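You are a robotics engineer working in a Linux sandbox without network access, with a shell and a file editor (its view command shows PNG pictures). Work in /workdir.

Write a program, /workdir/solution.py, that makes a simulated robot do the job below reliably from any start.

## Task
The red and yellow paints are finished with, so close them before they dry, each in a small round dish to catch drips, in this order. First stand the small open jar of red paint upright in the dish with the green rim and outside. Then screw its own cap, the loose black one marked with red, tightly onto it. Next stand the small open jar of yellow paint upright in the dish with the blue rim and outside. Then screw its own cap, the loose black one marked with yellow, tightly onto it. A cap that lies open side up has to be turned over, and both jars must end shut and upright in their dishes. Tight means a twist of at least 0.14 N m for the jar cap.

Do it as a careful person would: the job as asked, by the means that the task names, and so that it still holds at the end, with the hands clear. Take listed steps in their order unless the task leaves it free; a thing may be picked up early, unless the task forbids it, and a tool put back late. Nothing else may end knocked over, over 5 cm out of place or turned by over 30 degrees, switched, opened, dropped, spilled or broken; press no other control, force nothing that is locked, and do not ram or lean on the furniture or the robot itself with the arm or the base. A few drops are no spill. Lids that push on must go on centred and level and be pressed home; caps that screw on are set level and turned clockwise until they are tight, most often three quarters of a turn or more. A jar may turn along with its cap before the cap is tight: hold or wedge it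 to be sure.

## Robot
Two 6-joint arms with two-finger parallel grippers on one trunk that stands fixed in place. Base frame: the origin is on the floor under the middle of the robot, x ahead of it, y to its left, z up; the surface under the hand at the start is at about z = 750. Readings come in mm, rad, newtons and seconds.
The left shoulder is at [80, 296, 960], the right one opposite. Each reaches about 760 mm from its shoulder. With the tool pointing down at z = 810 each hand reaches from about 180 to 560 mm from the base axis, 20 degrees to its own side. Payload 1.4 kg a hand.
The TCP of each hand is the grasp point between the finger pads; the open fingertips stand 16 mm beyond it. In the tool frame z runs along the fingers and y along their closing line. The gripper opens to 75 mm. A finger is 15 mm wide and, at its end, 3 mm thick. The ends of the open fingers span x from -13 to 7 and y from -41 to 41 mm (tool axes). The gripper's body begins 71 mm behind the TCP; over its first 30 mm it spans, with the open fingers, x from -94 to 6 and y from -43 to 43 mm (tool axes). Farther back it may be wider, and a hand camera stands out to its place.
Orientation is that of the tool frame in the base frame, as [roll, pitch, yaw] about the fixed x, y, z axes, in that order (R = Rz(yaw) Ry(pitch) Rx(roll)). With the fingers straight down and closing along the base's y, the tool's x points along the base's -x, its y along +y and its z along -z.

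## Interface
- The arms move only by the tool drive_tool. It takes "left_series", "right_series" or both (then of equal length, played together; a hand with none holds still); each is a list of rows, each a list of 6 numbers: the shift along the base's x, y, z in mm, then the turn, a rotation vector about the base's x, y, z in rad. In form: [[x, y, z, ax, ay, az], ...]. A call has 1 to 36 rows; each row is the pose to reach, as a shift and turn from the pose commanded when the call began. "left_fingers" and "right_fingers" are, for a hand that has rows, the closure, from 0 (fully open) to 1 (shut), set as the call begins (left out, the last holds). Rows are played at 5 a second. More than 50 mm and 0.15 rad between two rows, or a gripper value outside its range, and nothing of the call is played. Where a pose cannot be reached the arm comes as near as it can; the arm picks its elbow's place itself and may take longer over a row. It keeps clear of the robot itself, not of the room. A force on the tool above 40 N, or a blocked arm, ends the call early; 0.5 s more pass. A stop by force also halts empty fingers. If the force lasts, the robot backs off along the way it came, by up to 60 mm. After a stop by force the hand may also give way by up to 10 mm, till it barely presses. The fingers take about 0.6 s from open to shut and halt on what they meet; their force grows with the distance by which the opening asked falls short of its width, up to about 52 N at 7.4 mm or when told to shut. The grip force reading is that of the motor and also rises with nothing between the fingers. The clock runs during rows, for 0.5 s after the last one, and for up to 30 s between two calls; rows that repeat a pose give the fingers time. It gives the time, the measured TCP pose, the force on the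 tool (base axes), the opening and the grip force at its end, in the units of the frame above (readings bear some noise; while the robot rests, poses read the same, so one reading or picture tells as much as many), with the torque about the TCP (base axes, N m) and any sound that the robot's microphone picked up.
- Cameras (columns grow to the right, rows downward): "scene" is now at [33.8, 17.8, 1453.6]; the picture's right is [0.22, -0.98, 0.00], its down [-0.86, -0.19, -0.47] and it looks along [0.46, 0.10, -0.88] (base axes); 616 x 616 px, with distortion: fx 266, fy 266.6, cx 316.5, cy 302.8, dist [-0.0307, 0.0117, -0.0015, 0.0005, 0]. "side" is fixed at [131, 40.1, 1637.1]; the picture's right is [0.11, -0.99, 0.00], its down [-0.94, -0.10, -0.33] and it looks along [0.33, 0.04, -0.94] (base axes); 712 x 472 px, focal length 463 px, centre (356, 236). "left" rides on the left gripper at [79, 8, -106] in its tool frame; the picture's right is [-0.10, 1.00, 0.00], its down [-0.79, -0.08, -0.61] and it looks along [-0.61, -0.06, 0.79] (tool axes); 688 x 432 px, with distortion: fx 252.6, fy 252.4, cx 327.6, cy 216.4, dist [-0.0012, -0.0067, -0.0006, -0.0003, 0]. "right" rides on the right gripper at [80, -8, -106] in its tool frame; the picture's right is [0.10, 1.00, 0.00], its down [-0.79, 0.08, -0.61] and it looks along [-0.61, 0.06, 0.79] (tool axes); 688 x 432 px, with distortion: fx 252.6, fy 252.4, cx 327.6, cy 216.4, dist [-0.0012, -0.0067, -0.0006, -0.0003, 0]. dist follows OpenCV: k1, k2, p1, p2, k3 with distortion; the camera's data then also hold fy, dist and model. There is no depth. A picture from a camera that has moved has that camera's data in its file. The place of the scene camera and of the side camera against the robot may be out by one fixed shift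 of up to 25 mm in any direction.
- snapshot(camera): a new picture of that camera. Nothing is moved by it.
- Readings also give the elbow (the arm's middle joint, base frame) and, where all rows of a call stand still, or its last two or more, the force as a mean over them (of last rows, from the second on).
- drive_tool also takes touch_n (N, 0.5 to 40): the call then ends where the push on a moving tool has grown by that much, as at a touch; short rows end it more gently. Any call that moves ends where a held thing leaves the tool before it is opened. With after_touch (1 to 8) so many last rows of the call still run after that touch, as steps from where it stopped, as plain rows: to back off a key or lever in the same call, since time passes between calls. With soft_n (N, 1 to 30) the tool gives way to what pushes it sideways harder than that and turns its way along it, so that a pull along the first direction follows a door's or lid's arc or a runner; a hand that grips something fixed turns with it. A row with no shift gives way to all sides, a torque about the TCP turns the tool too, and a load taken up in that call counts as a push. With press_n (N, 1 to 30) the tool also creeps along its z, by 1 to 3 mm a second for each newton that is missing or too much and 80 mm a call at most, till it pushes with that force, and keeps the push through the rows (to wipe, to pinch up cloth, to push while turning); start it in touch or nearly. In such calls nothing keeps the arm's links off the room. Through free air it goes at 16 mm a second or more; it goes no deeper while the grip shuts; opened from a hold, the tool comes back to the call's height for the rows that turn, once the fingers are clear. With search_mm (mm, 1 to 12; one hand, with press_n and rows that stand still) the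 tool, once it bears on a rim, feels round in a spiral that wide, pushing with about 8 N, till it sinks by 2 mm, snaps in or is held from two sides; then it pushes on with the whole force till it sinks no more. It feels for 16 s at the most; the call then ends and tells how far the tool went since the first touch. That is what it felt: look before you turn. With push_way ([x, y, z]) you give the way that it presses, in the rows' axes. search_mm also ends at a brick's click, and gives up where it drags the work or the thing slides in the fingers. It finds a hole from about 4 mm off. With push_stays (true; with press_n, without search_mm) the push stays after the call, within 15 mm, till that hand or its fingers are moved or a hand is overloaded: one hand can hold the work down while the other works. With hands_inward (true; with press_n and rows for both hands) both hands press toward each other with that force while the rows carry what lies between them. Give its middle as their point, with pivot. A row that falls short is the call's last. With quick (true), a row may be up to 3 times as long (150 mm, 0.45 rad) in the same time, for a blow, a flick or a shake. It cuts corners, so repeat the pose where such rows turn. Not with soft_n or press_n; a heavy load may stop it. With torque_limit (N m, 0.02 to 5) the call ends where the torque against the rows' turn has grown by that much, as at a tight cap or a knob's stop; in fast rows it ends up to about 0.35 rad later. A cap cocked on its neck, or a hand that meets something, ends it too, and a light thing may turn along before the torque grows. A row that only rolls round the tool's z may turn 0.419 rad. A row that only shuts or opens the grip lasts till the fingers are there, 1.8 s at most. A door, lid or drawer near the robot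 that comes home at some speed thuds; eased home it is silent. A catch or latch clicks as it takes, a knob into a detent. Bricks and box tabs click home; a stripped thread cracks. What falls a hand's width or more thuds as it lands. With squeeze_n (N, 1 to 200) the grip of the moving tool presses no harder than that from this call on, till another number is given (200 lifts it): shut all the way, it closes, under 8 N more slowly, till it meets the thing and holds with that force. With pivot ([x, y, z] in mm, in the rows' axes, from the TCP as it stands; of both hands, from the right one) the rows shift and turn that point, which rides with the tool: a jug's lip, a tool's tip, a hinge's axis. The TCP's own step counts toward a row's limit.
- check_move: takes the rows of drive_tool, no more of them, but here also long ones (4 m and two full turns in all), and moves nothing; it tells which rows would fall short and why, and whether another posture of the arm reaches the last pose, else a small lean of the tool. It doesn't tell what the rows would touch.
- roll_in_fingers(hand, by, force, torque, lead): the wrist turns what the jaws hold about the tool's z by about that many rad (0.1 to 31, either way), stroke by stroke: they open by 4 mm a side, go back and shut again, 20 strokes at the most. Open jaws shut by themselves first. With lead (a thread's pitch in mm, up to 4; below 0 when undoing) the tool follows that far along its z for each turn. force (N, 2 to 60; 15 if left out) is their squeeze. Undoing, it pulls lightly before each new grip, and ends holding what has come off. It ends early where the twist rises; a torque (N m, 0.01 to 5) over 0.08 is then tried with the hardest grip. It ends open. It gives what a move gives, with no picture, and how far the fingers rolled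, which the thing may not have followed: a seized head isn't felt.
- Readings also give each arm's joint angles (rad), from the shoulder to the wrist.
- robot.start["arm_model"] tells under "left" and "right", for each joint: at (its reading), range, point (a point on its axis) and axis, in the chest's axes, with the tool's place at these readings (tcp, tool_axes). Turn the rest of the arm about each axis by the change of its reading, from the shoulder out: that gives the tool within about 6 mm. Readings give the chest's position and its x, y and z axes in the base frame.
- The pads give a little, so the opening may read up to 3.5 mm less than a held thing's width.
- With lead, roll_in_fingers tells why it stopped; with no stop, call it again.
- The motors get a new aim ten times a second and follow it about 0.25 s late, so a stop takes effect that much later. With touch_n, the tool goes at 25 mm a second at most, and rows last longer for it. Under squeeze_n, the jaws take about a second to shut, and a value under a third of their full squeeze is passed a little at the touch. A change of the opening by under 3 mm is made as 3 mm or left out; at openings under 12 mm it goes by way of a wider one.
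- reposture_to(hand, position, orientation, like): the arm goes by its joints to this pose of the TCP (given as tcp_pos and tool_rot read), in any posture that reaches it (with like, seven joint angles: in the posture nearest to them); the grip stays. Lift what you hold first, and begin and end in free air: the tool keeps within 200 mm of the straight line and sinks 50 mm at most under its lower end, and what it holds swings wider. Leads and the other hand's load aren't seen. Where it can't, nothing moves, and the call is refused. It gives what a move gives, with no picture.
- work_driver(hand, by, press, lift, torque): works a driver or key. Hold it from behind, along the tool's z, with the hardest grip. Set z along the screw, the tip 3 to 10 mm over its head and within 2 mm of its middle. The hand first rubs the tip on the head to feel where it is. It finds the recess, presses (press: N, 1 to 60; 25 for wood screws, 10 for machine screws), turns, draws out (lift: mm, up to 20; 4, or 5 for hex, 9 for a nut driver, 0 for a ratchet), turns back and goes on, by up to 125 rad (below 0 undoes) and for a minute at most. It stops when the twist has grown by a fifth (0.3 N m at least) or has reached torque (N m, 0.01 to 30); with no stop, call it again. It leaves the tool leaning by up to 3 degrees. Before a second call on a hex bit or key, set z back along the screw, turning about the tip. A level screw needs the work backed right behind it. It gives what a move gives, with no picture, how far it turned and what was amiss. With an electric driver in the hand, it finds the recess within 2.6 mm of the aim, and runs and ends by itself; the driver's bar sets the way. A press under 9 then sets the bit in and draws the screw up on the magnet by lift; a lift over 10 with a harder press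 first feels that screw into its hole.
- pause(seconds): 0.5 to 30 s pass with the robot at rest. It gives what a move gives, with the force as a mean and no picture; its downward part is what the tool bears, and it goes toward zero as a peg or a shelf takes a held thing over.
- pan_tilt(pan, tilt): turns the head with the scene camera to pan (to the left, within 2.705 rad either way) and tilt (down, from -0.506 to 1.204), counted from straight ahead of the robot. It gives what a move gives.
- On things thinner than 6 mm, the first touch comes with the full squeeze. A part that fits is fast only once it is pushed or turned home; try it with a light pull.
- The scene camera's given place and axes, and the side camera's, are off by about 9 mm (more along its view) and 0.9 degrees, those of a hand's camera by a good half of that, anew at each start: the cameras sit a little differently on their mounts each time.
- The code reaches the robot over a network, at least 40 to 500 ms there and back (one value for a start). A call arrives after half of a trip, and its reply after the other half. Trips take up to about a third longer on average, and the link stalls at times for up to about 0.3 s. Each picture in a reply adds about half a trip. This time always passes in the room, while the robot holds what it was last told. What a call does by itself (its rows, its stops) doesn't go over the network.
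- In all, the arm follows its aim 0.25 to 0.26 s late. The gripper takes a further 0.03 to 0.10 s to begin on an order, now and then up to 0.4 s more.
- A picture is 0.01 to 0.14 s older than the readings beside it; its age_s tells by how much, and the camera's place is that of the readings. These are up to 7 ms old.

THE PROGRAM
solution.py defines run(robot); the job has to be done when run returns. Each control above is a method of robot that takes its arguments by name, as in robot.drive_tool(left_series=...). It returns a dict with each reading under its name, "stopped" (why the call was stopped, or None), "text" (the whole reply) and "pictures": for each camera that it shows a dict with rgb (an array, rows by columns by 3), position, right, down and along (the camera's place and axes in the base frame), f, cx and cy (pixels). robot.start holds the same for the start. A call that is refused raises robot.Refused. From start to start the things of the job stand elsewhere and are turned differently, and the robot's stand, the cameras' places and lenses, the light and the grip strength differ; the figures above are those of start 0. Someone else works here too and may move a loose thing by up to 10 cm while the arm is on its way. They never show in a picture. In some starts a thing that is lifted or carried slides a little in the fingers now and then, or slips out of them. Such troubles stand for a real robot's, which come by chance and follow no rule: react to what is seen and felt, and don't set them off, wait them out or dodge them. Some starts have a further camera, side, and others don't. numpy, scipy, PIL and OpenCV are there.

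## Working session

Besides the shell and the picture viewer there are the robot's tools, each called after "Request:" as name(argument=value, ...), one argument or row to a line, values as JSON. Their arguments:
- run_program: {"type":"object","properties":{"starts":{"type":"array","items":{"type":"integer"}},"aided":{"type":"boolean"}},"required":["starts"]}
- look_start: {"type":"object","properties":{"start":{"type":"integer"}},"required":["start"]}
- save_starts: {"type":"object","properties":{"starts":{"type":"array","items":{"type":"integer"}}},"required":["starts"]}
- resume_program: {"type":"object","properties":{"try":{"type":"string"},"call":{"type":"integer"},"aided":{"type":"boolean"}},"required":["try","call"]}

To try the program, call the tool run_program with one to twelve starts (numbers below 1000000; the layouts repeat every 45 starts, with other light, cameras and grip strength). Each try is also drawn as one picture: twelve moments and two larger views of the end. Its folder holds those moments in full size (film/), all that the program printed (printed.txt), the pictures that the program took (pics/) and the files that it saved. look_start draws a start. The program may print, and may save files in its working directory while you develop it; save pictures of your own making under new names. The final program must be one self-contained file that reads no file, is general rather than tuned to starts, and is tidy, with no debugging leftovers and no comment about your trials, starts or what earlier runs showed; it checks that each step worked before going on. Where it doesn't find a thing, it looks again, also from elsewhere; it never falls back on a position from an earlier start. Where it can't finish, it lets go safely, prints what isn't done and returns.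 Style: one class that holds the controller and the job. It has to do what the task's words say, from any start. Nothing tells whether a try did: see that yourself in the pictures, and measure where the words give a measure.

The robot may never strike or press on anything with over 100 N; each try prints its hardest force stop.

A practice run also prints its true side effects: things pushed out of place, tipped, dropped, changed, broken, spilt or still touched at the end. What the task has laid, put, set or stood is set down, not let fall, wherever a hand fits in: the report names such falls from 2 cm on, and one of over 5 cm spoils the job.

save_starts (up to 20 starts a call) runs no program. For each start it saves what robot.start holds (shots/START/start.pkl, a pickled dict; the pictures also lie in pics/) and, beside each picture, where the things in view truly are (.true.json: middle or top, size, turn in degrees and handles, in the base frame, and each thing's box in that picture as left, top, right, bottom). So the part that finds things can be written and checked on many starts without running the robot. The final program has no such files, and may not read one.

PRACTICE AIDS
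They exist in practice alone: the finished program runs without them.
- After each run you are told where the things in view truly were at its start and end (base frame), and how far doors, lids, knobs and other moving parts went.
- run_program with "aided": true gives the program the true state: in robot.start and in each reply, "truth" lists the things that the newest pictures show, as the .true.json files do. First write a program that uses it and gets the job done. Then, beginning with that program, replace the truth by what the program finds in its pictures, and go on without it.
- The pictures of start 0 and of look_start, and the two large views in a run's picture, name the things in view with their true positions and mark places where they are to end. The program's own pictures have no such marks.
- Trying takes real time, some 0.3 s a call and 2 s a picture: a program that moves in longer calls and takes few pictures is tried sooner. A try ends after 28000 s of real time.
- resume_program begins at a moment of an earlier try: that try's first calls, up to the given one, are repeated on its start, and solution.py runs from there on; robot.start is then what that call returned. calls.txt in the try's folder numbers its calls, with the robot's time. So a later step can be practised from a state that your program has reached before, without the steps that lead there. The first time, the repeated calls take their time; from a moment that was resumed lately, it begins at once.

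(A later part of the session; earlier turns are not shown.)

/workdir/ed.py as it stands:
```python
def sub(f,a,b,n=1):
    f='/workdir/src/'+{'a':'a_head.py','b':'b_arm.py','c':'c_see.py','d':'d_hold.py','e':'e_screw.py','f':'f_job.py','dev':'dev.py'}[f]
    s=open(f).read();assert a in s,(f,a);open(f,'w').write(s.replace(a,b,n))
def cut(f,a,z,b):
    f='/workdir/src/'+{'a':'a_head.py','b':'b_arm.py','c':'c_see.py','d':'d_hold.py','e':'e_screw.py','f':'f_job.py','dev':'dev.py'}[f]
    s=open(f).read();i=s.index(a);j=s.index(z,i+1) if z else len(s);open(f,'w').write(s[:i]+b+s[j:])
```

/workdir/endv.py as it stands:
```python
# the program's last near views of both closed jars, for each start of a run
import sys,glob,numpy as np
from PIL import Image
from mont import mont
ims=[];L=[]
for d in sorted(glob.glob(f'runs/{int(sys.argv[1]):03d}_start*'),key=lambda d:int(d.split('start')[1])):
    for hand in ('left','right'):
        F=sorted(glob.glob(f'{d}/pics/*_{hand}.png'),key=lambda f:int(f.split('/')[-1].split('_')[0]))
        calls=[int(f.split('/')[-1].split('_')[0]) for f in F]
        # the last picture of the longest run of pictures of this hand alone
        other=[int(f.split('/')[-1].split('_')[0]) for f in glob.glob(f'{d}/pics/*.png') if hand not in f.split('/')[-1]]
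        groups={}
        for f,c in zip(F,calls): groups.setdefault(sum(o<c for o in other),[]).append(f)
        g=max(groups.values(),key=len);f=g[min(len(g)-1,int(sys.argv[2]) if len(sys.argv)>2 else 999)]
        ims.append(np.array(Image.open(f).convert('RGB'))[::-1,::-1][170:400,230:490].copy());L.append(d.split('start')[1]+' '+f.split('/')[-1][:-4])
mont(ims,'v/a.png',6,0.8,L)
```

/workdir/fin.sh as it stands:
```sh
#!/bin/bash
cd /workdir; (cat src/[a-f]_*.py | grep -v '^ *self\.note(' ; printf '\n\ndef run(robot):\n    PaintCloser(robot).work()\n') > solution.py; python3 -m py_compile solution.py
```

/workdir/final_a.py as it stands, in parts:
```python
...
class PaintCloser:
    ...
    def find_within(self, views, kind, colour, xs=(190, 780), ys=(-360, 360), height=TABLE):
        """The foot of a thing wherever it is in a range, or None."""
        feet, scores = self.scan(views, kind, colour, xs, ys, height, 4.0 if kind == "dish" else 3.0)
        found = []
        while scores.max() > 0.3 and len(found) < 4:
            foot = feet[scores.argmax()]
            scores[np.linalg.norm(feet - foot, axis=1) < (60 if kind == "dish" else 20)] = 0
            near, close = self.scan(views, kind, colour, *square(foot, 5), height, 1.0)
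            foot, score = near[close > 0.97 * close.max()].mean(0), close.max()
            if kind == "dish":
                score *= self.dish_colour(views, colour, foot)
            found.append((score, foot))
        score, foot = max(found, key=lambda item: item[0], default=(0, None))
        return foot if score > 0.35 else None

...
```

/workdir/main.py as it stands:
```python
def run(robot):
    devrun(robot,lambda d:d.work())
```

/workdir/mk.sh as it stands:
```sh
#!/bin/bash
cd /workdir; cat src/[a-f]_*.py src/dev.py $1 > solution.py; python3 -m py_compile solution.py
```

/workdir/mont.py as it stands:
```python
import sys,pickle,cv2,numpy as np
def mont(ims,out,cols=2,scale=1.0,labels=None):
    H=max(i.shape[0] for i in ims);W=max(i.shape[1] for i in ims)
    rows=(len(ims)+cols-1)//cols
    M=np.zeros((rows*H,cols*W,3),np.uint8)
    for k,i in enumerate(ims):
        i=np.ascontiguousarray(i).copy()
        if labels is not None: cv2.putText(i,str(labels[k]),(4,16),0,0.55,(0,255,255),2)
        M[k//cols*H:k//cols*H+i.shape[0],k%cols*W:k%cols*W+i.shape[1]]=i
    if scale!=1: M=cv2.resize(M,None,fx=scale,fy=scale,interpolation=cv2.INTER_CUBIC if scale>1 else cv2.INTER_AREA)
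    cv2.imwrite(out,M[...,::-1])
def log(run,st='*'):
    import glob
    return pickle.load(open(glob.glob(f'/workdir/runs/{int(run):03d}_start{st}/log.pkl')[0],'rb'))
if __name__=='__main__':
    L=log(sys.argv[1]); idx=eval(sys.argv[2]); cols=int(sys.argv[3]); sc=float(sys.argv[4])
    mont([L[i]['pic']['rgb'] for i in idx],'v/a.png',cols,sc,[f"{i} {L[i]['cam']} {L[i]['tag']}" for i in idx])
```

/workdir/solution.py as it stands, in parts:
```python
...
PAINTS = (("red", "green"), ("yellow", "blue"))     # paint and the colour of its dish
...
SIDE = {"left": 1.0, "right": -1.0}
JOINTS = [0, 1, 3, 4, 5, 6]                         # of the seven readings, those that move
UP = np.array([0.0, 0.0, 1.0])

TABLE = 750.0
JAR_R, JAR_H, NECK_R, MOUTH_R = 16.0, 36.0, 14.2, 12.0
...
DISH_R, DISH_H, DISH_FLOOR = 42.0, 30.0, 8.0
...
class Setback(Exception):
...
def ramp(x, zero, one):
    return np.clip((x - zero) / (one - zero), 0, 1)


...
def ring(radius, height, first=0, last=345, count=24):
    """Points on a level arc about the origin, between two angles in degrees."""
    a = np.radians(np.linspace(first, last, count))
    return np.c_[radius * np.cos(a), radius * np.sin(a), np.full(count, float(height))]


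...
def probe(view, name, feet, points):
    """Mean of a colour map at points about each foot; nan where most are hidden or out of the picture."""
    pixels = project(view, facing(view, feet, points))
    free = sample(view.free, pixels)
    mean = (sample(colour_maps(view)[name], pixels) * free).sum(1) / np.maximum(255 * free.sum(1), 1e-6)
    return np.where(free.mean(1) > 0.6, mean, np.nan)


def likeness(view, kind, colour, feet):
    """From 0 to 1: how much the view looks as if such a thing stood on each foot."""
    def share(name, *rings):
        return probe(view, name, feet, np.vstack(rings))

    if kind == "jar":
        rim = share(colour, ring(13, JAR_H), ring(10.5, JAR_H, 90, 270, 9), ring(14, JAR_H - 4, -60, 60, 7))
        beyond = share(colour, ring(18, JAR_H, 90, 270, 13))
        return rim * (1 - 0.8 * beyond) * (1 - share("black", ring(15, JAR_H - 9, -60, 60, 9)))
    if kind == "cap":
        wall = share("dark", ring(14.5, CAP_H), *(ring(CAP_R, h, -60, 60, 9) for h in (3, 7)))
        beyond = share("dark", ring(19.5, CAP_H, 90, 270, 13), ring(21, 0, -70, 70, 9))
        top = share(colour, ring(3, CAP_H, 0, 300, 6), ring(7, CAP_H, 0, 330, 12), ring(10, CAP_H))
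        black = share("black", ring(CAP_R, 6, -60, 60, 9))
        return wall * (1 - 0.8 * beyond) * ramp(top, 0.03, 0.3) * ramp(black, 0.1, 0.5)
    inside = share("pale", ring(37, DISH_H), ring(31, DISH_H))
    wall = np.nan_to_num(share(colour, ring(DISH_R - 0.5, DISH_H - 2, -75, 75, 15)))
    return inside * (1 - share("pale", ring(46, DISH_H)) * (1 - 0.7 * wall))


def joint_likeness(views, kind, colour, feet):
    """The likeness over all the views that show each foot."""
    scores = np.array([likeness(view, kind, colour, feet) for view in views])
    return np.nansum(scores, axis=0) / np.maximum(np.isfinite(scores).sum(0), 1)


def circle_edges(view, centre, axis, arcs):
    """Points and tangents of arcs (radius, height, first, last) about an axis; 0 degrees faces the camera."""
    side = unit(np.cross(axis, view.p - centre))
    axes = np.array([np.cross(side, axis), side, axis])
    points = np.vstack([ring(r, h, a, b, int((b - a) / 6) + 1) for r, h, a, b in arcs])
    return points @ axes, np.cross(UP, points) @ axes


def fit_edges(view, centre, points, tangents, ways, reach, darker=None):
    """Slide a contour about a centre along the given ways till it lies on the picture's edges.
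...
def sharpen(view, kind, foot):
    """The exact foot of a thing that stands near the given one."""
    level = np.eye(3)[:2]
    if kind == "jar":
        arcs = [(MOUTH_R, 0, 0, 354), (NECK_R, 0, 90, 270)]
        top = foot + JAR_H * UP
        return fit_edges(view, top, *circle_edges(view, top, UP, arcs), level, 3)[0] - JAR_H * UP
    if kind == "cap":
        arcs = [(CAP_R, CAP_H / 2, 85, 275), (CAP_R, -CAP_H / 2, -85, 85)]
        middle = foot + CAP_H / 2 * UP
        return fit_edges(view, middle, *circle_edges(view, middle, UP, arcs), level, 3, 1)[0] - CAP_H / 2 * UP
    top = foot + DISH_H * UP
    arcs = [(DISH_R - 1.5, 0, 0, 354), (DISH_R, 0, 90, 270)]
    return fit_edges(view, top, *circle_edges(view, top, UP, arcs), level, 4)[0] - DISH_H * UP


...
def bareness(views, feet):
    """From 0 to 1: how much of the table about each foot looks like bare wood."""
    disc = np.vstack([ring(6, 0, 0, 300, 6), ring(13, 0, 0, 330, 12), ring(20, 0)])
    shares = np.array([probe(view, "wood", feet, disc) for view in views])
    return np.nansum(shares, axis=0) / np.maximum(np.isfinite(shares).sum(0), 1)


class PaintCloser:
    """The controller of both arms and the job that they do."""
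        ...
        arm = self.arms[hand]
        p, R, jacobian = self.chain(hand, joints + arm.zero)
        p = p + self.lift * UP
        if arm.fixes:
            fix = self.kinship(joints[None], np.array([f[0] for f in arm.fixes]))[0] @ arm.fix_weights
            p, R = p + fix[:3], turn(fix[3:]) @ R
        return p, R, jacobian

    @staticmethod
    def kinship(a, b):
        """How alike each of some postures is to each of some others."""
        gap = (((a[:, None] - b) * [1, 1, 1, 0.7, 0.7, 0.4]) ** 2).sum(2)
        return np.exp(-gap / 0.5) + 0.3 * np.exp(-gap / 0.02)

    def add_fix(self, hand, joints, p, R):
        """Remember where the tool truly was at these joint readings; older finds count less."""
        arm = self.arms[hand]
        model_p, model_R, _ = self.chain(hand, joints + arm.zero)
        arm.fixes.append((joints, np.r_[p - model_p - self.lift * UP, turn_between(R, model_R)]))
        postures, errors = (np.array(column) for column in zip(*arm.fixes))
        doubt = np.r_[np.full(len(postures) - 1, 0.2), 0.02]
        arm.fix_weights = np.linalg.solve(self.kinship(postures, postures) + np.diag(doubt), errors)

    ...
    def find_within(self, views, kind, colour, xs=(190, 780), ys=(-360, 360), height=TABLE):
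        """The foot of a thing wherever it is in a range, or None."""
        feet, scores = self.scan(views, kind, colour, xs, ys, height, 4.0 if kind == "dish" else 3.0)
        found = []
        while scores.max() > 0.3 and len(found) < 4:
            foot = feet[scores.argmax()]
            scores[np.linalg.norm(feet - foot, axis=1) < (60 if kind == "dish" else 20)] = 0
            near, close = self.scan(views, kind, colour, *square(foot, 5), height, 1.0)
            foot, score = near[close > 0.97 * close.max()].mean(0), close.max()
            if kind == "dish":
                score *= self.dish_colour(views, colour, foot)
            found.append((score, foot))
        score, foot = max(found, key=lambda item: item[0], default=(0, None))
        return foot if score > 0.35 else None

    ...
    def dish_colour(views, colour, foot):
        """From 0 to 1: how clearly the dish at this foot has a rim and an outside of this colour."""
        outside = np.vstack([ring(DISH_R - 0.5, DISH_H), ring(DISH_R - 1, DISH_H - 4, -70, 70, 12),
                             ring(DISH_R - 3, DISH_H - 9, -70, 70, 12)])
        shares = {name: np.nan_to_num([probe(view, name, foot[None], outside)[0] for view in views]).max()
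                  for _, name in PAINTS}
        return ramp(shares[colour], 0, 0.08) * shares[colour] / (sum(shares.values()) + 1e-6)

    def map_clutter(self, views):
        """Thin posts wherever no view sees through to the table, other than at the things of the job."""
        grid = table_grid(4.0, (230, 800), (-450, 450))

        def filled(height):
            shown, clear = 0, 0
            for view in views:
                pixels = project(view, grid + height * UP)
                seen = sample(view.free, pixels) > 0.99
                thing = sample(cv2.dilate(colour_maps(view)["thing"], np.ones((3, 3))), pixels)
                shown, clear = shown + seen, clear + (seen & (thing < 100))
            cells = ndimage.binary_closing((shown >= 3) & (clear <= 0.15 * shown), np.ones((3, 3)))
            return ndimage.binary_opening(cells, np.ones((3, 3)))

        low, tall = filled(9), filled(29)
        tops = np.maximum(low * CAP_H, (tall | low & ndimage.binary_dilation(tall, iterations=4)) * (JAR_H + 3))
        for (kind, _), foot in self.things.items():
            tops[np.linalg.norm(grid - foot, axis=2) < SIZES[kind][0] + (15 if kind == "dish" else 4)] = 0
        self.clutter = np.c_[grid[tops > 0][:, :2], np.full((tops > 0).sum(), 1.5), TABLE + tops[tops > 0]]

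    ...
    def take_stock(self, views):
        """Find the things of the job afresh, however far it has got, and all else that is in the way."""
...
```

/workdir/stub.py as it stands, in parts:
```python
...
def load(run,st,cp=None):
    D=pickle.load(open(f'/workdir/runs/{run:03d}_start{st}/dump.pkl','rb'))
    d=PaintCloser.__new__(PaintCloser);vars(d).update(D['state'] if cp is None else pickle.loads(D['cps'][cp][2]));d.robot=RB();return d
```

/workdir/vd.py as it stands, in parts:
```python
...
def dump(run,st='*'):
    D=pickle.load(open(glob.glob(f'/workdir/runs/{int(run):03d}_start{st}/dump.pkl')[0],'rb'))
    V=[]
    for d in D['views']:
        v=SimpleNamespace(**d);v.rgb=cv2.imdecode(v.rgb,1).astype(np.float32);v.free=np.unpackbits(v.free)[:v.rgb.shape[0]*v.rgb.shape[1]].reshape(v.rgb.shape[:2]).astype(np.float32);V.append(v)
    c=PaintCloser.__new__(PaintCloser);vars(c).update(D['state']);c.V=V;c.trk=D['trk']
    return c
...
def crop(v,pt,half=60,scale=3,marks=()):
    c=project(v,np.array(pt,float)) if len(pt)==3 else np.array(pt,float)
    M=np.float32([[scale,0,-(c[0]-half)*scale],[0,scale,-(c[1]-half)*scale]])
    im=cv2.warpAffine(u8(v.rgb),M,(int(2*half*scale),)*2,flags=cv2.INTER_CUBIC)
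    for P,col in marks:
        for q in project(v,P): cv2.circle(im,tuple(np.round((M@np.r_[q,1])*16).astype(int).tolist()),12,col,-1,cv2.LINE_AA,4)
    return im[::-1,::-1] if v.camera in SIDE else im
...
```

View /workdir/v/a.png

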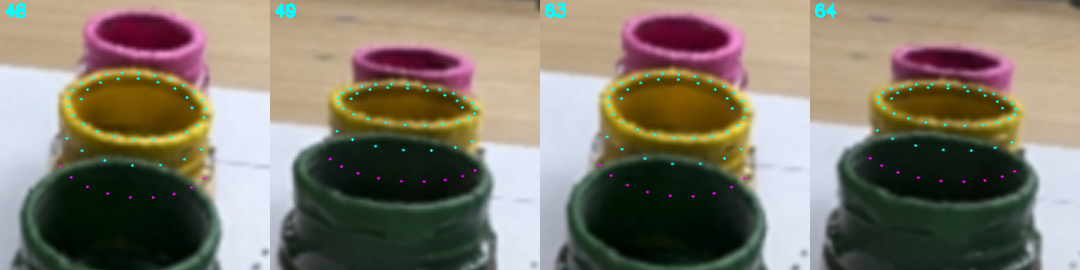

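```bash
cd /workdir && cat > x.py <<'E'
from ed import *
sub('a','''        return rim * (1 - 0.8 * beyond) * (1 - share("black", ring(15, JAR_H - 9, -60, 60, 9)))''','''        return rim * (1 - 0.8 * beyond)''')
sub('c','''                score *= self.dish_colour(views, colour, foot)
''','''                score *= self.dish_colour(views, colour, foot)
            if kind == "jar":
                score *= self.bare_neck(views, foot)
''')
sub('c','''    def map_clutter(self''','''    @staticmethod
    def bare_neck(views, foot):
        """From 0 to 1: how clearly the jar at this foot has no black cap round its neck."""
        neck = ring(15, JAR_H - 9, -60, 60, 9)
        return 1 - seen_mean([probe(view, "black", foot[None], neck) for view in views])[0]

    def map_clutter(self''')
sub('a','''    scores = np.array([likeness(view, kind, colour, feet) for view in views])
    return np.nansum(scores, axis=0) / np.maximum(np.isfinite(scores).sum(0), 1)''','''    return seen_mean([likeness(view, kind, colour, feet) for view in views])''')
sub('a','''    shares = np.array([probe(view, "wood", feet, disc) for view in views])
    return np.nansum(shares, axis=0) / np.maximum(np.isfinite(shares).sum(0), 1)''','''    return seen_mean([probe(view, "wood", feet, disc) for view in views])''')
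sub('a','''def likeness(view''','''def seen_mean(values):
    """The mean over the views, without those that do not show a place; zero if none does."""
    return np.nansum(values, axis=0) / np.maximum(np.isfinite(values).sum(0), 1)


def likeness(view''')
E
./py x.py; ./mk.sh main.py; cat > reg.py <<'E'
# scores of the best and the other candidates in the saved surveys
import sys,glob,pickle,inspect,textwrap
from vd import *
import solution as S
src=textwrap.dedent(inspect.getsource(PaintCloser.find_within)).replace("score, foot = max(found","self.found=sorted(found,key=lambda i:-i[0]);score, foot = max(found")
exec(src,vars(S));PaintCloser.find_within=S.find_within
kinds=sys.argv[2].split(',')
for f in sorted(glob.glob(sys.argv[1]+'/dump.pkl')):
    D=pickle.load(open(f,'rb'));V=[]
    for d in D['views'][:13]:
        v=SimpleNamespace(**d)
        if v.camera in SIDE and np.allclose(v.p,v.told[0]): continue
        v.rgb=cv2.imdecode(v.rgb,1).astype(np.float32);v.free=np.unpackbits(v.free)[:v.rgb.shape[0]*v.rgb.shape[1]].reshape(v.rgb.shape[:2]).astype(np.float32);V.append(v)
    old=pickle.loads(D['cps'][1][2])['things'];c=PaintCloser.__new__(PaintCloser);out=[]
    for name,foot in old.items():
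        if name[0] in kinds:
            p=c.find_within(V,*name);out.append('%s%s %s %s'%(name[1][0],name[0][0],'' if p is not None and np.linalg.norm(p-foot)<2 else 'MOVED','/'.join('%.2f'%s for s,_ in c.found[:2])))
    print(f.split('start')[1][:-9],*out,end=' | ',flush=True)
E
(timeout 560 ./py reg.py 'runs/05[2-3]_*' jar > /tmp/r1.txt &  timeout 560 ./py reg.py 'runs/0[56][045]_*[0-9]' jar > /tmp/r2.txt 2>&1; wait); cat /tmp/r1.txt /tmp/r2.txt | tr -s ' '
```

```text
19 rj 0.79 yj 0.71/0.26 | 3 rj 0.89 yj 0.76 | 8 rj 0.82/0.32 yj 0.66 | 9 rj 0.87/0.35 yj 0.74/0.26 | 0 rj 0.84/0.35 yj 0.59 | 10 rj 0.85/0.32 yj 0.69 | 12 rj 0.81 yj 0.62 | 13 rj 0.87 yj 0.75 | 14 rj 0.85 yj 0.75 | 16 rj 0.87/0.34 yj 0.69 | 17 rj 0.87 yj 0.81/0.35 | 4 rj 0.83 yj 0.73/0.40 | 5 rj 0.86/0.37 yj 0.77 | 6 rj 0.82 yj 0.74 | 7 rj 0.86 yj 0.72 | Traceback (most recent call last):
 File "/workdir/reg.py", line 12, in <module>
 if v.camera in SIDE and np.allclose(v.p,v.told[0]): continue
 ^^^^^^
AttributeError: 'types.SimpleNamespace' object has no attribute 'told'
```

```bash
cd /workdir && (timeout 570 ./py reg.py 'runs/05[45]_*' jar,cap,dish > /tmp/r1.txt 2>&1 &  timeout 570 ./py reg.py 'runs/060_*' jar,cap,dish > /tmp/r2.txt 2>&1; wait); cat /tmp/r1.txt /tmp/r2.txt | tr -s ' ' | sed 's/| /\n/g'
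```

```text
15 gd 0.98/0.43 rj 0.82 rc 0.48 bd 0.82/0.00 yj 0.73 yc 0.53 
1 gd 0.85/0.31 rj 0.86/0.33 rc 0.58 bd 0.76/0.09 yj 0.64/0.25 yc 0.56 
11 gd 0.99/0.38 rj 0.89/0.35 rc 0.62 bd 0.82/0.06 yj 0.74/0.39 yc 0.56 
18 gd 0.94/0.34 rj 0.88/0.35 rc 0.64 bd 0.74/0.10 yj 0.75/0.38 yc 0.61 
2 gd 0.86/0.34 rj 0.87/0.35 rc 0.66 bd 0.77/0.06 yj 0.75/0.25 yc 0.61 
48 gd 0.91/0.41 rj 0.88 rc 0.68 bd 0.76/0.06 yj 0.80 yc 0.65 
53 gd 0.94/0.38 rj 0.86/0.34 rc 0.64 bd 0.78/0.38 yj 0.69 yc 0.58 
6 gd 0.98/0.36 rj 0.82 rc 0.61 bd 0.77/0.05 yj 0.76 yc 0.65 
64 gd 0.92/0.33 rj 0.81 rc 0.66 bd 0.64/0.06 yj 0.66/0.27 yc 0.63 
26 gd 0.88/0.31 rj 0.83 rc 0.60 bd 0.80/0.06 yj 0.71 yc 0.63 
45 gd 0.97/0.36 rj 0.86/0.35 rc 0.61 bd 0.76/0.10 yj 0.66 yc 0.64 
46 gd 0.86/0.42 rj 0.88/0.32 rc 0.59 bd 0.80/0.11 yj 0.72/0.26 yc 0.60 
47 gd 0.87/0.02 rj 0.85 rc 0.65 bd 0.78/0.08 yj 0.70 yc 0.62 
49 gd 0.96/0.08 rj 0.80 rc 0.59 bd 0.74/0.70 yj 0.73/0.37 yc 0.56 
50 gd 0.99/0.20 rj 0.88/0.38 rc 0.62 bd 0.80/0.17 yj 0.85/0.27 yc 0.63 
51 gd 0.97/0.39 rj 0.80 rc 0.50 bd 0.78/0.08 yj 0.70 yc 0.57 
52 gd 0.93/0.38 rj 0.80 rc 0.62 bd 0.78/0.07 yj 0.69/0.27 yc 0.58 
```

```bash
cd /workdir && cat > x.py <<'E'
import sys,glob,pickle,inspect,textwrap
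from vd import *
import solution as S
src=textwrap.dedent(inspect.getsource(PaintCloser.find_within)).replace("score, foot = max(found","self.found=sorted(found,key=lambda i:-i[0]);score, foot = max(found")
exec(src,vars(S));PaintCloser.find_within=S.find_within
ims=[];L=[]
for run,st,col in ((60,49,'blue'),(55,53,'blue'),(60,46,'green')):
    c=dump(run,st);V=c.V[:13];c.find_within(V,'dish',col)
    for s,f in c.found[:3]:
        l=np.array([likeness(v,'dish',col,f[None])[0] for v in V])
        print(st,col,'%.2f'%s,f.round(0),'like %.2f n %d'%(np.nanmean(l),np.isfinite(l).sum()),'col %.2f'%c.dish_colour(V,col,f))
    f=c.found[1][1];l=np.array([likeness(v,'dish',col,f[None])[0] for v in V])
    for k in np.argsort(-np.nan_to_num(l))[:2]:
        ims.append(crop(V[k],f+30*UP,50,2,[(f+ring(42,30),(255,0,255))]));L.append('%d v%d'%(st,k))
mont(ims,'v/a.png',6,1,L)
E
./py x.py
```

```text
49 blue 0.74 [ 309. -205.  750.] like 0.74 n 4 col 1.00
49 blue 0.70 [ 502. -307.  750.] like 0.70 n 1 col 1.00
49 blue 0.57 [ 538. -352.  750.] like 0.56 n 1 col 1.00
53 blue 0.78 [ 316. -169.  750.] like 0.78 n 5 col 1.00
53 blue 0.38 [ 542. -132.  750.] like 0.39 n 7 col 1.00
53 blue 0.05 [ 661. -160.  750.] like 0.39 n 8 col 0.12
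46 green 0.86 [411.  94. 750.] like 0.87 n 6 col 1.00
46 green 0.42 [ 655. -140.  750.] like 0.41 n 8 col 1.00
46 green 0.00 [564. 102. 750.] like 0.45 n 6 col 0.00
```

View /workdir/v/a.png

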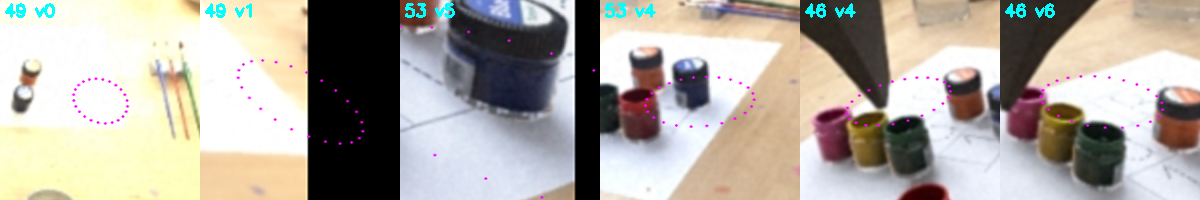

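```bash
cd /workdir && cat > x.py <<'E'
import sys,glob,pickle,inspect,textwrap
from vd import *
import solution as S
src=textwrap.dedent(inspect.getsource(PaintCloser.find_within)).replace("score, foot = max(found","self.found=sorted(found,key=lambda i:-i[0]);score, foot = max(found")
exec(src,vars(S));PaintCloser.find_within=S.find_within
T=[];F=[]
for f in sorted(glob.glob(sys.argv[1]+'/dump.pkl')):
    D=pickle.load(open(f,'rb'));V=[]
    for d in D['views'][:13]:
        v=SimpleNamespace(**d)
        if v.camera in SIDE and np.allclose(v.p,v.told[0]): continue
        v.rgb=cv2.imdecode(v.rgb,1).astype(np.float32);v.free=np.unpackbits(v.free)[:v.rgb.shape[0]*v.rgb.shape[1]].reshape(v.rgb.shape[:2]).astype(np.float32);V.append(v)
    c=PaintCloser.__new__(PaintCloser)
    for col in ('green','blue'):
        c.find_within(V,'dish',col)
        for k,(s,foot) in enumerate(c.found):
            if s<0.25: continue
            top=foot+DISH_H*UP
            sh=np.array([fit_edges(v,top,*circle_edges(v,top,UP,[(DISH_R-1.5,0,0,354)]),np.eye(3)[:2],3)[1] for v in V])
            l=np.array([likeness(v,'dish',col,foot[None])[0] for v in V])
            (F if k else T).append((round(float(sh.max()),2),round(float(sh[np.isfinite(l)].mean()),2),int(np.isfinite(l).sum()),round(float(s),2)))
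print('true',sorted(T)[:6],'min mean',min(t[1] for t in T),'min n',min(t[2] for t in T),'min s',min(t[3] for t in T));print('false',sorted(F)[::-1][:8],'max mean',max(t[1] for t in F))
E
(timeout 570 ./py x.py 'runs/05[23]_*' > /tmp/r1.txt 2>&1 &  timeout 570 ./py x.py 'runs/0[56][50]_start[0-9][0-9]' > /tmp/r2.txt 2>&1; wait); cat /tmp/r1.txt /tmp/r2.txt
```

```text
true [(0.95, 0.83, 6, 0.93), (0.95, 0.84, 6, 0.62), (0.95, 0.87, 6, 0.73), (0.97, 0.9, 4, 0.96), (0.97, 0.91, 6, 0.73), (0.97, 0.92, 5, 0.71)] min mean 0.82 min n 4 min s 0.62
false [(0.68, 0.52, 8, 0.34), (0.67, 0.47, 7, 0.4), (0.63, 0.5, 8, 0.33), (0.62, 0.51, 7, 0.43), (0.62, 0.48, 9, 0.37), (0.62, 0.48, 8, 0.37), (0.62, 0.45, 8, 0.34), (0.6, 0.49, 7, 0.35)] max mean 0.52
true [(0.92, 0.86, 5, 0.99), (0.92, 0.92, 4, 0.8), (0.95, 0.86, 3, 0.8), (0.97, 0.87, 6, 0.64), (0.97, 0.89, 5, 0.94), (0.97, 0.89, 6, 0.8)] min mean 0.79 min n 3 min s 0.64
false [(0.72, 0.41, 8, 0.38), (0.68, 0.34, 7, 0.38), (0.65, 0.48, 8, 0.38), (0.65, 0.44, 8, 0.34), (0.63, 0.5, 9, 0.31), (0.62, 0.5, 8, 0.42), (0.62, 0.45, 7, 0.33), (0.6, 0.46, 8, 0.36)] max mean 0.5
```

```bash
cd /workdir && cat > x.py <<'E'
from ed import *
cut('c','''    @staticmethod
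    def dish_colour''','''    @staticmethod
    def bare_neck''','''    @staticmethod
    def dish_rim(views, colour, foot):
        """From 0 to 1: how clearly the dish at this foot has a sharp rim and an outside of this colour."""
        outside = np.vstack([ring(DISH_R - 0.5, DISH_H), ring(DISH_R - 1, DISH_H - 4, -70, 70, 12),
                             ring(DISH_R - 3, DISH_H - 9, -70, 70, 12)])
        shares = {name: np.nan_to_num([probe(view, name, foot[None], outside)[0] for view in views]).max()
                  for _, name in PAINTS}
        top, rim = foot + DISH_H * UP, [(DISH_R - 1.5, 0, 0, 354)]
        sharp = max(fit_edges(view, top, *circle_edges(view, top, UP, rim), LEVEL, 3)[1] for view in views)
        return ramp(sharp, 0.55, 0.85) * ramp(shares[colour], 0, 0.08) * shares[colour] / (sum(shares.values()) + 1e-6)

''')
sub('c','self.dish_colour(','self.dish_rim(')
sub('a','''    level = np.eye(3)[:2]
''','')
sub('a',', level, ',', LEVEL, ',3)
sub('a','''UP = np.array([0.0, 0.0, 1.0])
''','''UP, LEVEL = np.eye(3)[2], np.eye(3)[:2]
''')
sub('c','while scores.max() > 0.3 and','while scores.max() > 0.15 and')
E
./py x.py; ./mk.sh main.py; (timeout 570 ./py reg.py 'runs/053_start1*' cap,dish > /tmp/r1.txt 2>&1 &  timeout 570 ./py reg.py 'runs/060_start[45]*' cap,dish > /tmp/r2.txt 2>&1; wait); cat /tmp/r1.txt /tmp/r2.txt | tr -s ' ' | sed 's/| /\n/g'; cat > x.py <<'E'
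import sys,glob,pickle,inspect,textwrap
from vd import *
import solution as S
src=textwrap.dedent(inspect.getsource(PaintCloser.find_within)).replace("score, foot = max(found","print(kind,colour,height,[round(float(s),2) for s,_ in found]);score, foot = max(found")
exec(src,vars(S));PaintCloser.find_within=S.find_within
c=dump(54,15);i=[k for k,v in enumerate(c.V) if v.camera=='scene'][-1];c.take_stock(c.V[i:i+13])
E
./py x.py
```

```text
10 gd 0.99/0.09 rc 0.65 bd 0.76/0.06 yc 0.62/0.21 
12 gd 0.95/0.06 rc 0.60 bd 0.73/0.02 yc 0.57/0.19 
13 gd 0.89/0.08 rc 0.60 bd 0.81/0.06 yc 0.58/0.19 
14 gd 0.91/0.09 rc 0.66 bd 0.75/0.09 yc 0.64/0.19 
16 gd 0.91/0.04 rc 0.60 bd 0.76/0.12 yc 0.57/0.18 
17 gd 0.93/0.05 rc 0.64 bd 0.76/0.05 yc 0.59/0.20 
45 gd 0.97/0.06 rc 0.61 bd 0.76/0.10 yc 0.64/0.21 
46 gd 0.86/0.09 rc 0.59 bd 0.80/0.11 yc 0.60/0.18 
47 gd 0.87/0.02 rc 0.65 bd 0.78/0.08 yc 0.62/0.17 
49 gd 0.96/0.03 rc 0.59 bd 0.74/0.05 yc 0.56/0.17 
50 gd 0.99/0.09 rc 0.62 bd 0.80/0.02 yc 0.63/0.19 
51 gd 0.97/0.00 rc 0.50 bd 0.78/0.08 yc 0.57/0.19 
52 gd 0.93/0.13 rc 0.62 bd 0.78/0.07 yc 0.58/0.17 
dish green 750.0 [0.88, 0.0, 0.02, 0.11]
cap red 786.0 [0.5]
dish blue 750.0 [0.0, 0.72, 0.0, 0.0]
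cap yellow 786.0 []
jar yellow 758.0 [0.98, 0.36, 0.36, 0.37]
cap yellow 750.0 [0.68]
```

```bash
cd /workdir && cat > x.py <<'E'
from ed import *
sub('c','''        return foot if score > 0.35 else None''','''        return foot if score > (0.45 if kind == "jar" else 0.3) else None''')
E
./py x.py; ./fin.sh; awk 'length>120{print FILENAME":"FNR": "length}' solution.py; cp solution.py final_b.py; diff final_a.py final_b.py | grep -c '^[<>]'
```

```text
53
```

Request:
run_program(
  starts=[28,29,30,31,32,33,34,35],
)

```text
start 28: the program ran to its end; ended at 1040 s after 633 calls; force stops 0; side effects: none; picture: runs/061_start28/film.png
truly, at the start (base frame, mm): 
truly, at the end (base frame, mm): paint jar middle [258.0, 118.0, 776.0], turned 174.0 degrees; mixing dish middle [258.0, 110.0, 765.0], turned -19.0 degrees; paint jar middle [402.0, -94.0, 776.0], turned -15.0 degrees; mixing dish middle [401.0, -95.0, 765.0], turned 149.0 degrees; jar cap middle [258.0, 118.0, 791.0], turned -125.0 degrees; number block middle [499.0, 404.0, 767.0], turned -95.0 degrees; number block middle [495.0, 342.0, 767.0], turned -78.0 degrees; number block middle [499.0, 280.0, 767.0], turned -93.0 degrees; jar cap middle [402.0, -94.0, 791.0], turned 3.0 degrees; fine brush middle [551.0, -385.0, 759.0], turned 0.0 degrees; round brush middle [551.0, -363.0, 760.0], turned 0.0 degrees; thick brush middle [551.0, -407.0, 761.0], turned 0.0 degrees; letter block middle [560.0, 410.0, 767.0], turned -83.0 degrees; letter block middle [564.0, 348.0, 767.0], turned -99.0 degrees; letter block middle [560.0, 286.0, 767.0], turned -86.0 degrees; brush rest middle [595.0, -385.0, 758.0], turned -90.0 degrees
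The red paint stands tightly shut in the green dish.
Setback: the right arm stopped in row 8 (right hand): the held thing left the tool; the commanded pose is now the measured one.
The yellow paint stands tightly shut in the blue dish.

start 29: the program ran to its end; ended at 940 s after 593 calls; force stops 0; side effects: none; picture: runs/061_start29/film.png
truly, at the start (base frame, mm): 
truly, at the end (base frame, mm): paint jar middle [280.0, 205.0, 776.0], turned 97.0 degrees; mixing dish middle [284.0, 202.0, 765.0], turned 179.0 degrees; paint jar middle [286.0, -52.0, 776.0], turned 17.0 degrees; mixing dish middle [288.0, -51.0, 765.0], turned -69.0 degrees; jar cap middle [280.0, 205.0, 791.0], turned 51.0 degrees; number block middle [495.0, 392.0, 767.0], turned -78.0 degrees; number block middle [499.0, 454.0, 767.0], turned -95.0 degrees; number block middle [499.0, 330.0, 767.0], turned -93.0 degrees; jar cap middle [286.0, -52.0, 791.0], turned 170.0 degrees; fine brush middle [551.0, -335.0, 759.0], turned 0.0 degrees; thick brush middle [551.0, -357.0, 761.0], turned 0.0 degrees; round brush middle [551.0, -313.0, 760.0], turned 0.0 degrees; letter block middle [564.0, 398.0, 767.0], turned -99.0 degrees; letter block middle [560.0, 460.0, 767.0], turned -83.0 degrees; letter block middle [560.0, 336.0, 767.0], turned -86.0 degrees; crayon middle [530.0, 255.0, 754.0], turned 3.0 degrees
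The red paint stands tightly shut in the green dish.
The yellow paint stands tightly shut in the blue dish.

start 30: the program ran to its end; ended at 884 s after 578 calls; force stops 0; side effects: none; picture: runs/061_start30/film.png
truly, at the start (base frame, mm): 
truly, at the end (base frame, mm): paint jar middle [425.0, 52.0, 776.0], turned -150.0 degrees; mixing dish middle [418.0, 46.0, 765.0], turned -49.0 degrees; paint jar middle [270.0, -105.0, 776.0], turned 24.0 degrees; mixing dish middle [275.0, -103.0, 765.0], turned 101.0 degrees; number block middle [499.0, 404.0, 767.0], turned -95.0 degrees; number block middle [495.0, 342.0, 767.0], turned -78.0 degrees; jar cap middle [270.0, -105.0, 791.0], turned 160.0 degrees; number block middle [499.0, 280.0, 767.0], turned -93.0 degrees; letter block middle [560.0, 410.0, 767.0], turned -83.0 degrees; fine brush middle [551.0, -385.0, 759.0], turned 0.0 degrees; letter block middle [564.0, 348.0, 767.0], turned -99.0 degrees; round brush middle [551.0, -363.0, 760.0], turned 0.0 degrees; thick brush middle [551.0, -407.0, 761.0], turned 0.0 degrees; letter block middle [560.0, 286.0, 767.0], turned -86.0 degrees; crayon middle [530.0, 205.0, 754.0], turned 3.0 degrees; brush rest middle [595.0, -385.0, 758.0], turned -90.0 degrees
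The red paint stands tightly shut in the green dish.
The yellow paint stands tightly shut in the blue dish.

start 31: the program ran to its end; ended at 993 s after 567 calls; force stops 0; side effects: none; picture: runs/061_start31/film.png
truly, at the start (base frame, mm): 
truly, at the end (base frame, mm): paint jar middle [297.0, 161.0, 776.0], turned 48.0 degrees; mixing dish middle [295.0, 158.0, 765.0], turned -49.0 degrees; paint jar middle [311.0, -120.0, 776.0], turned 16.0 degrees; mixing dish middle [316.0, -118.0, 765.0], turned -165.0 degrees; jar cap middle [297.0, 161.0, 791.0], turned -173.0 degrees; number block middle [499.0, 404.0, 767.0], turned -95.0 degrees; number block middle [495.0, 342.0, 767.0], turned -78.0 degrees; jar cap middle [311.0, -120.0, 791.0], turned 152.0 degrees; number block middle [499.0, 280.0, 767.0], turned -93.0 degrees; letter block middle [560.0, 410.0, 767.0], turned -83.0 degrees; letter block middle [564.0, 348.0, 767.0], turned -99.0 degrees; fine brush middle [551.0, -385.0, 759.0], turned 0.0 degrees; letter block middle [560.0, 286.0, 767.0], turned -86.0 degrees; round brush middle [551.0, -363.0, 760.0], turned 0.0 degrees; thick brush middle [551.0, -407.0, 761.0], turned 0.0 degrees; crayon middle [530.0, 205.0, 754.0], turned 3.0 degrees
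The red paint stands tightly shut in the green dish.
The yellow paint stands tightly shut in the blue dish.

start 32: the program ran to its end; ended at 892 s after 560 calls; force stops 0; side effects: none; picture: runs/061_start32/film.png
truly, at the start (base frame, mm): paint jar middle [562.0, -86.0, 768.0], turned -42.0 degrees; mixing dish middle [331.0, 121.0, 765.0], turned 133.0 degrees; paint jar middle [653.0, -114.0, 768.0], turned -90.0 degrees; mixing dish middle [287.0, -206.0, 765.0], turned -165.0 degrees; jar cap middle [569.0, -176.0, 783.0], turned -55.0 degrees; paint jar middle [569.0, -176.0, 768.0], turned -55.0 degrees; jar cap middle [622.0, -194.0, 783.0], turned 148.0 degrees; paint jar middle [622.0, -194.0, 768.0], turned 148.0 degrees; number block middle [549.0, 230.0, 767.0], turned -93.0 degrees; paint jar middle [620.0, -115.0, 768.0], turned -90.0 degrees; letter worksheet middle [637.0, -191.0, 750.0], its own corners [[532.0, -43.0, 750.0], [532.0, -340.0, 750.0], [742.0, -340.0, 750.0], [742.0, -43.0, 750.0]], 100% lying open; crayon middle [580.0, 107.0, 754.0], turned 2.0 degrees; crayon middle [580.0, 155.0, 754.0], turned 3.0 degrees; crayon middle [586.0, 131.0, 754.0], turned -4.0 degrees; number block middle [545.0, 292.0, 767.0], turned -78.0 degrees; crayon middle [586.0, 83.0, 754.0], turned -2.0 degrees
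truly, at the end (base frame, mm): paint jar middle [335.0, 128.0, 776.0], turned 92.0 degrees; mixing dish middle [331.0, 121.0, 765.0], turned 131.0 degrees; paint jar middle [290.0, -208.0, 776.0], turned 61.0 degrees; mixing dish middle [287.0, -206.0, 765.0], turned -167.0 degrees; jar cap middle [290.0, -208.0, 791.0], turned 142.0 degrees; jar cap middle [335.0, 128.0, 791.0], turned 179.0 degrees; number block middle [549.0, 354.0, 767.0], turned -95.0 degrees; number block middle [545.0, 292.0, 767.0], turned -78.0 degrees; number block middle [549.0, 230.0, 767.0], turned -93.0 degrees; fine brush middle [601.0, -435.0, 759.0], turned 0.0 degrees; letter block middle [610.0, 360.0, 767.0], turned -83.0 degrees; round brush middle [601.0, -413.0, 760.0], turned 0.0 degrees; thick brush middle [601.0, -457.0, 761.0], turned 0.0 degrees
The red paint stands tightly shut in the green dish.
The yellow paint stands tightly shut in the blue dish.

start 33: the program ran to its end; ended at 1064 s after 662 calls; force stops 0; side effects: none; picture: runs/061_start33/film.png
truly, at the start (base frame, mm): 
truly, at the end (base frame, mm): paint jar middle [253.0, 130.0, 776.0], turned 16.0 degrees; mixing dish middle [251.0, 127.0, 765.0], turned -16.0 degrees; paint jar middle [341.0, -139.0, 776.0], turned -46.0 degrees; mixing dish middle [345.0, -140.0, 765.0], turned 44.0 degrees; jar cap middle [253.0, 130.0, 791.0], turned -153.0 degrees; number block middle [499.0, 404.0, 767.0], turned -95.0 degrees; number block middle [495.0, 342.0, 767.0], turned -78.0 degrees; jar cap middle [341.0, -139.0, 791.0], turned 15.0 degrees; number block middle [499.0, 280.0, 767.0], turned -93.0 degrees; letter block middle [560.0, 410.0, 767.0], turned -83.0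 degrees; letter block middle [564.0, 348.0, 767.0], turned -99.0 degrees; letter block middle [560.0, 286.0, 767.0], turned -86.0 degrees; fine brush middle [551.0, -385.0, 759.0], turned 0.0 degrees; round brush middle [551.0, -363.0, 760.0], turned 0.0 degrees; thick brush middle [551.0, -407.0, 761.0], turned 0.0 degrees; crayon middle [530.0, 205.0, 754.0], turned 3.0 degrees
The red paint stands tightly shut in the green dish.
Setback: the right arm stopped in row 10 (right hand): the held thing left the tool; the commanded pose is now the measured one.
The yellow paint stands tightly shut in the blue dish.

start 34: the program ran to its end; ended at 885 s after 421 calls; force stops 0; side effects: none; picture: runs/061_start34/film.png
truly, at the start (base frame, mm): 
truly, at the end (base frame, mm): paint jar middle [353.0, 99.0, 776.0], turned 62.0 degrees; mixing dish middle [351.0, 94.0, 765.0], turned 104.0 degrees; paint jar middle [401.0, -41.0, 776.0], turned 9.0 degrees; mixing dish middle [403.0, -41.0, 765.0], turned 145.0 degrees; number block middle [495.0, 392.0, 767.0], turned -78.0 degrees; number block middle [499.0, 454.0, 767.0], turned -95.0 degrees; number block middle [499.0, 330.0, 767.0], turned -93.0 degrees; jar cap middle [353.0, 99.0, 791.0], turned 45.0 degrees; letter block middle [564.0, 398.0, 767.0], turned -99.0 degrees; letter block middle [560.0, 336.0, 767.0], turned -86.0 degrees; letter block middle [560.0, 460.0, 767.0], turned -83.0 degrees; crayon middle [530.0, 255.0, 754.0], turned 3.0 degrees; fine brush middle [551.0, -335.0, 759.0], turned 0.0 degrees; thick brush middle [551.0, -357.0, 761.0], turned 0.0 degrees; round brush middle [551.0, -313.0, 760.0], turned 0.0 degrees; crayon middle [536.0, 231.0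, 754.0], turned -4.0 degrees
The red paint stands tightly shut in the green dish.
The yellow paint stands tightly shut in the blue dish.

start 35: the program ran to its end; ended at 880 s after 407 calls; force stops 0; side effects: none; picture: runs/061_start35/film.png
truly, at the start (base frame, mm): 
truly, at the end (base frame, mm): paint jar middle [338.0, 55.0, 776.0], turned 45.0 degrees; mixing dish middle [339.0, 49.0, 765.0], turned -146.0 degrees; paint jar middle [401.0, -176.0, 776.0], turned -6.0 degrees; mixing dish middle [404.0, -177.0, 765.0], turned 85.0 degrees; jar cap middle [401.0, -176.0, 791.0], turned -38.0 degrees; number block middle [549.0, 354.0, 767.0], turned -95.0 degrees; number block middle [545.0, 292.0, 767.0], turned -78.0 degrees; jar cap middle [338.0, 55.0, 791.0], turned 27.0 degrees; number block middle [549.0, 230.0, 767.0], turned -93.0 degrees; letter block middle [610.0, 360.0, 767.0], turned -83.0 degrees; fine brush middle [601.0, -435.0, 759.0], turned 0.0 degrees; round brush middle [601.0, -413.0, 760.0], turned 0.0 degrees
The red paint stands tightly shut in the green dish.
The yellow paint stands tightly shut in the blue dish.
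```

```bash
cd /workdir && ./py endv.py 61 && cp v/a.png v/b.png && cat > x.py <<'E'
import sys,glob,numpy as np
from PIL import Image
from mont import mont
ims=[];L=[]
for st in (28,33):
    F=sorted(glob.glob(f'runs/061_start{st}/pics/*.png'),key=lambda f:int(f.split('/')[-1].split('_')[0]))
    k=[i for i,f in enumerate(F) if 'scene' in f][2]
    print(st,[f.split('/')[-1][:-4] for f in F[k-4:k+16]])
    for f in (F[k-2],F[k-1],F[k+10],F[k+13]):
        ims.append(np.array(Image.open(f).convert('RGB'))[::-1,::-1].copy());L.append('%d %s'%(st,f.split('/')[-1][:-4]))
mont(ims,'v/a.png',4,0.47,L)
E
./py x.py; grep -n reposture runs/061_start28/calls.txt | sed -n 6,9p; grep -n reposture runs/061_start33/calls.txt | sed -n 6,9p
```

```text
28 ['411_left', '414_left', '423_right', '431_right', '447_scene', '449_left', '451_left', '453_left', '455_left', '457_left', '459_left', '463_right', '465_right', '467_right', '469_right', '471_right', '473_right', '483_right', '487_right', '493_right']
33 ['400_left', '403_left', '433_right', '437_right', '456_scene', '458_left', '460_left', '462_left', '464_left', '466_left', '468_left', '472_right', '474_right', '476_right', '478_right', '480_right', '482_right', '514_left', '519_left', '524_left']
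367:367 487.6 s reposture_to
398:398 545.3 s reposture_to
551:551 877.6 s reposture_to
568:568 911.4 s reposture_to
343:343 486.1 s reposture_to
355:355 506.9 s reposture_to
407:407 566.0 s reposture_to
591:591 920.0 s reposture_to
```

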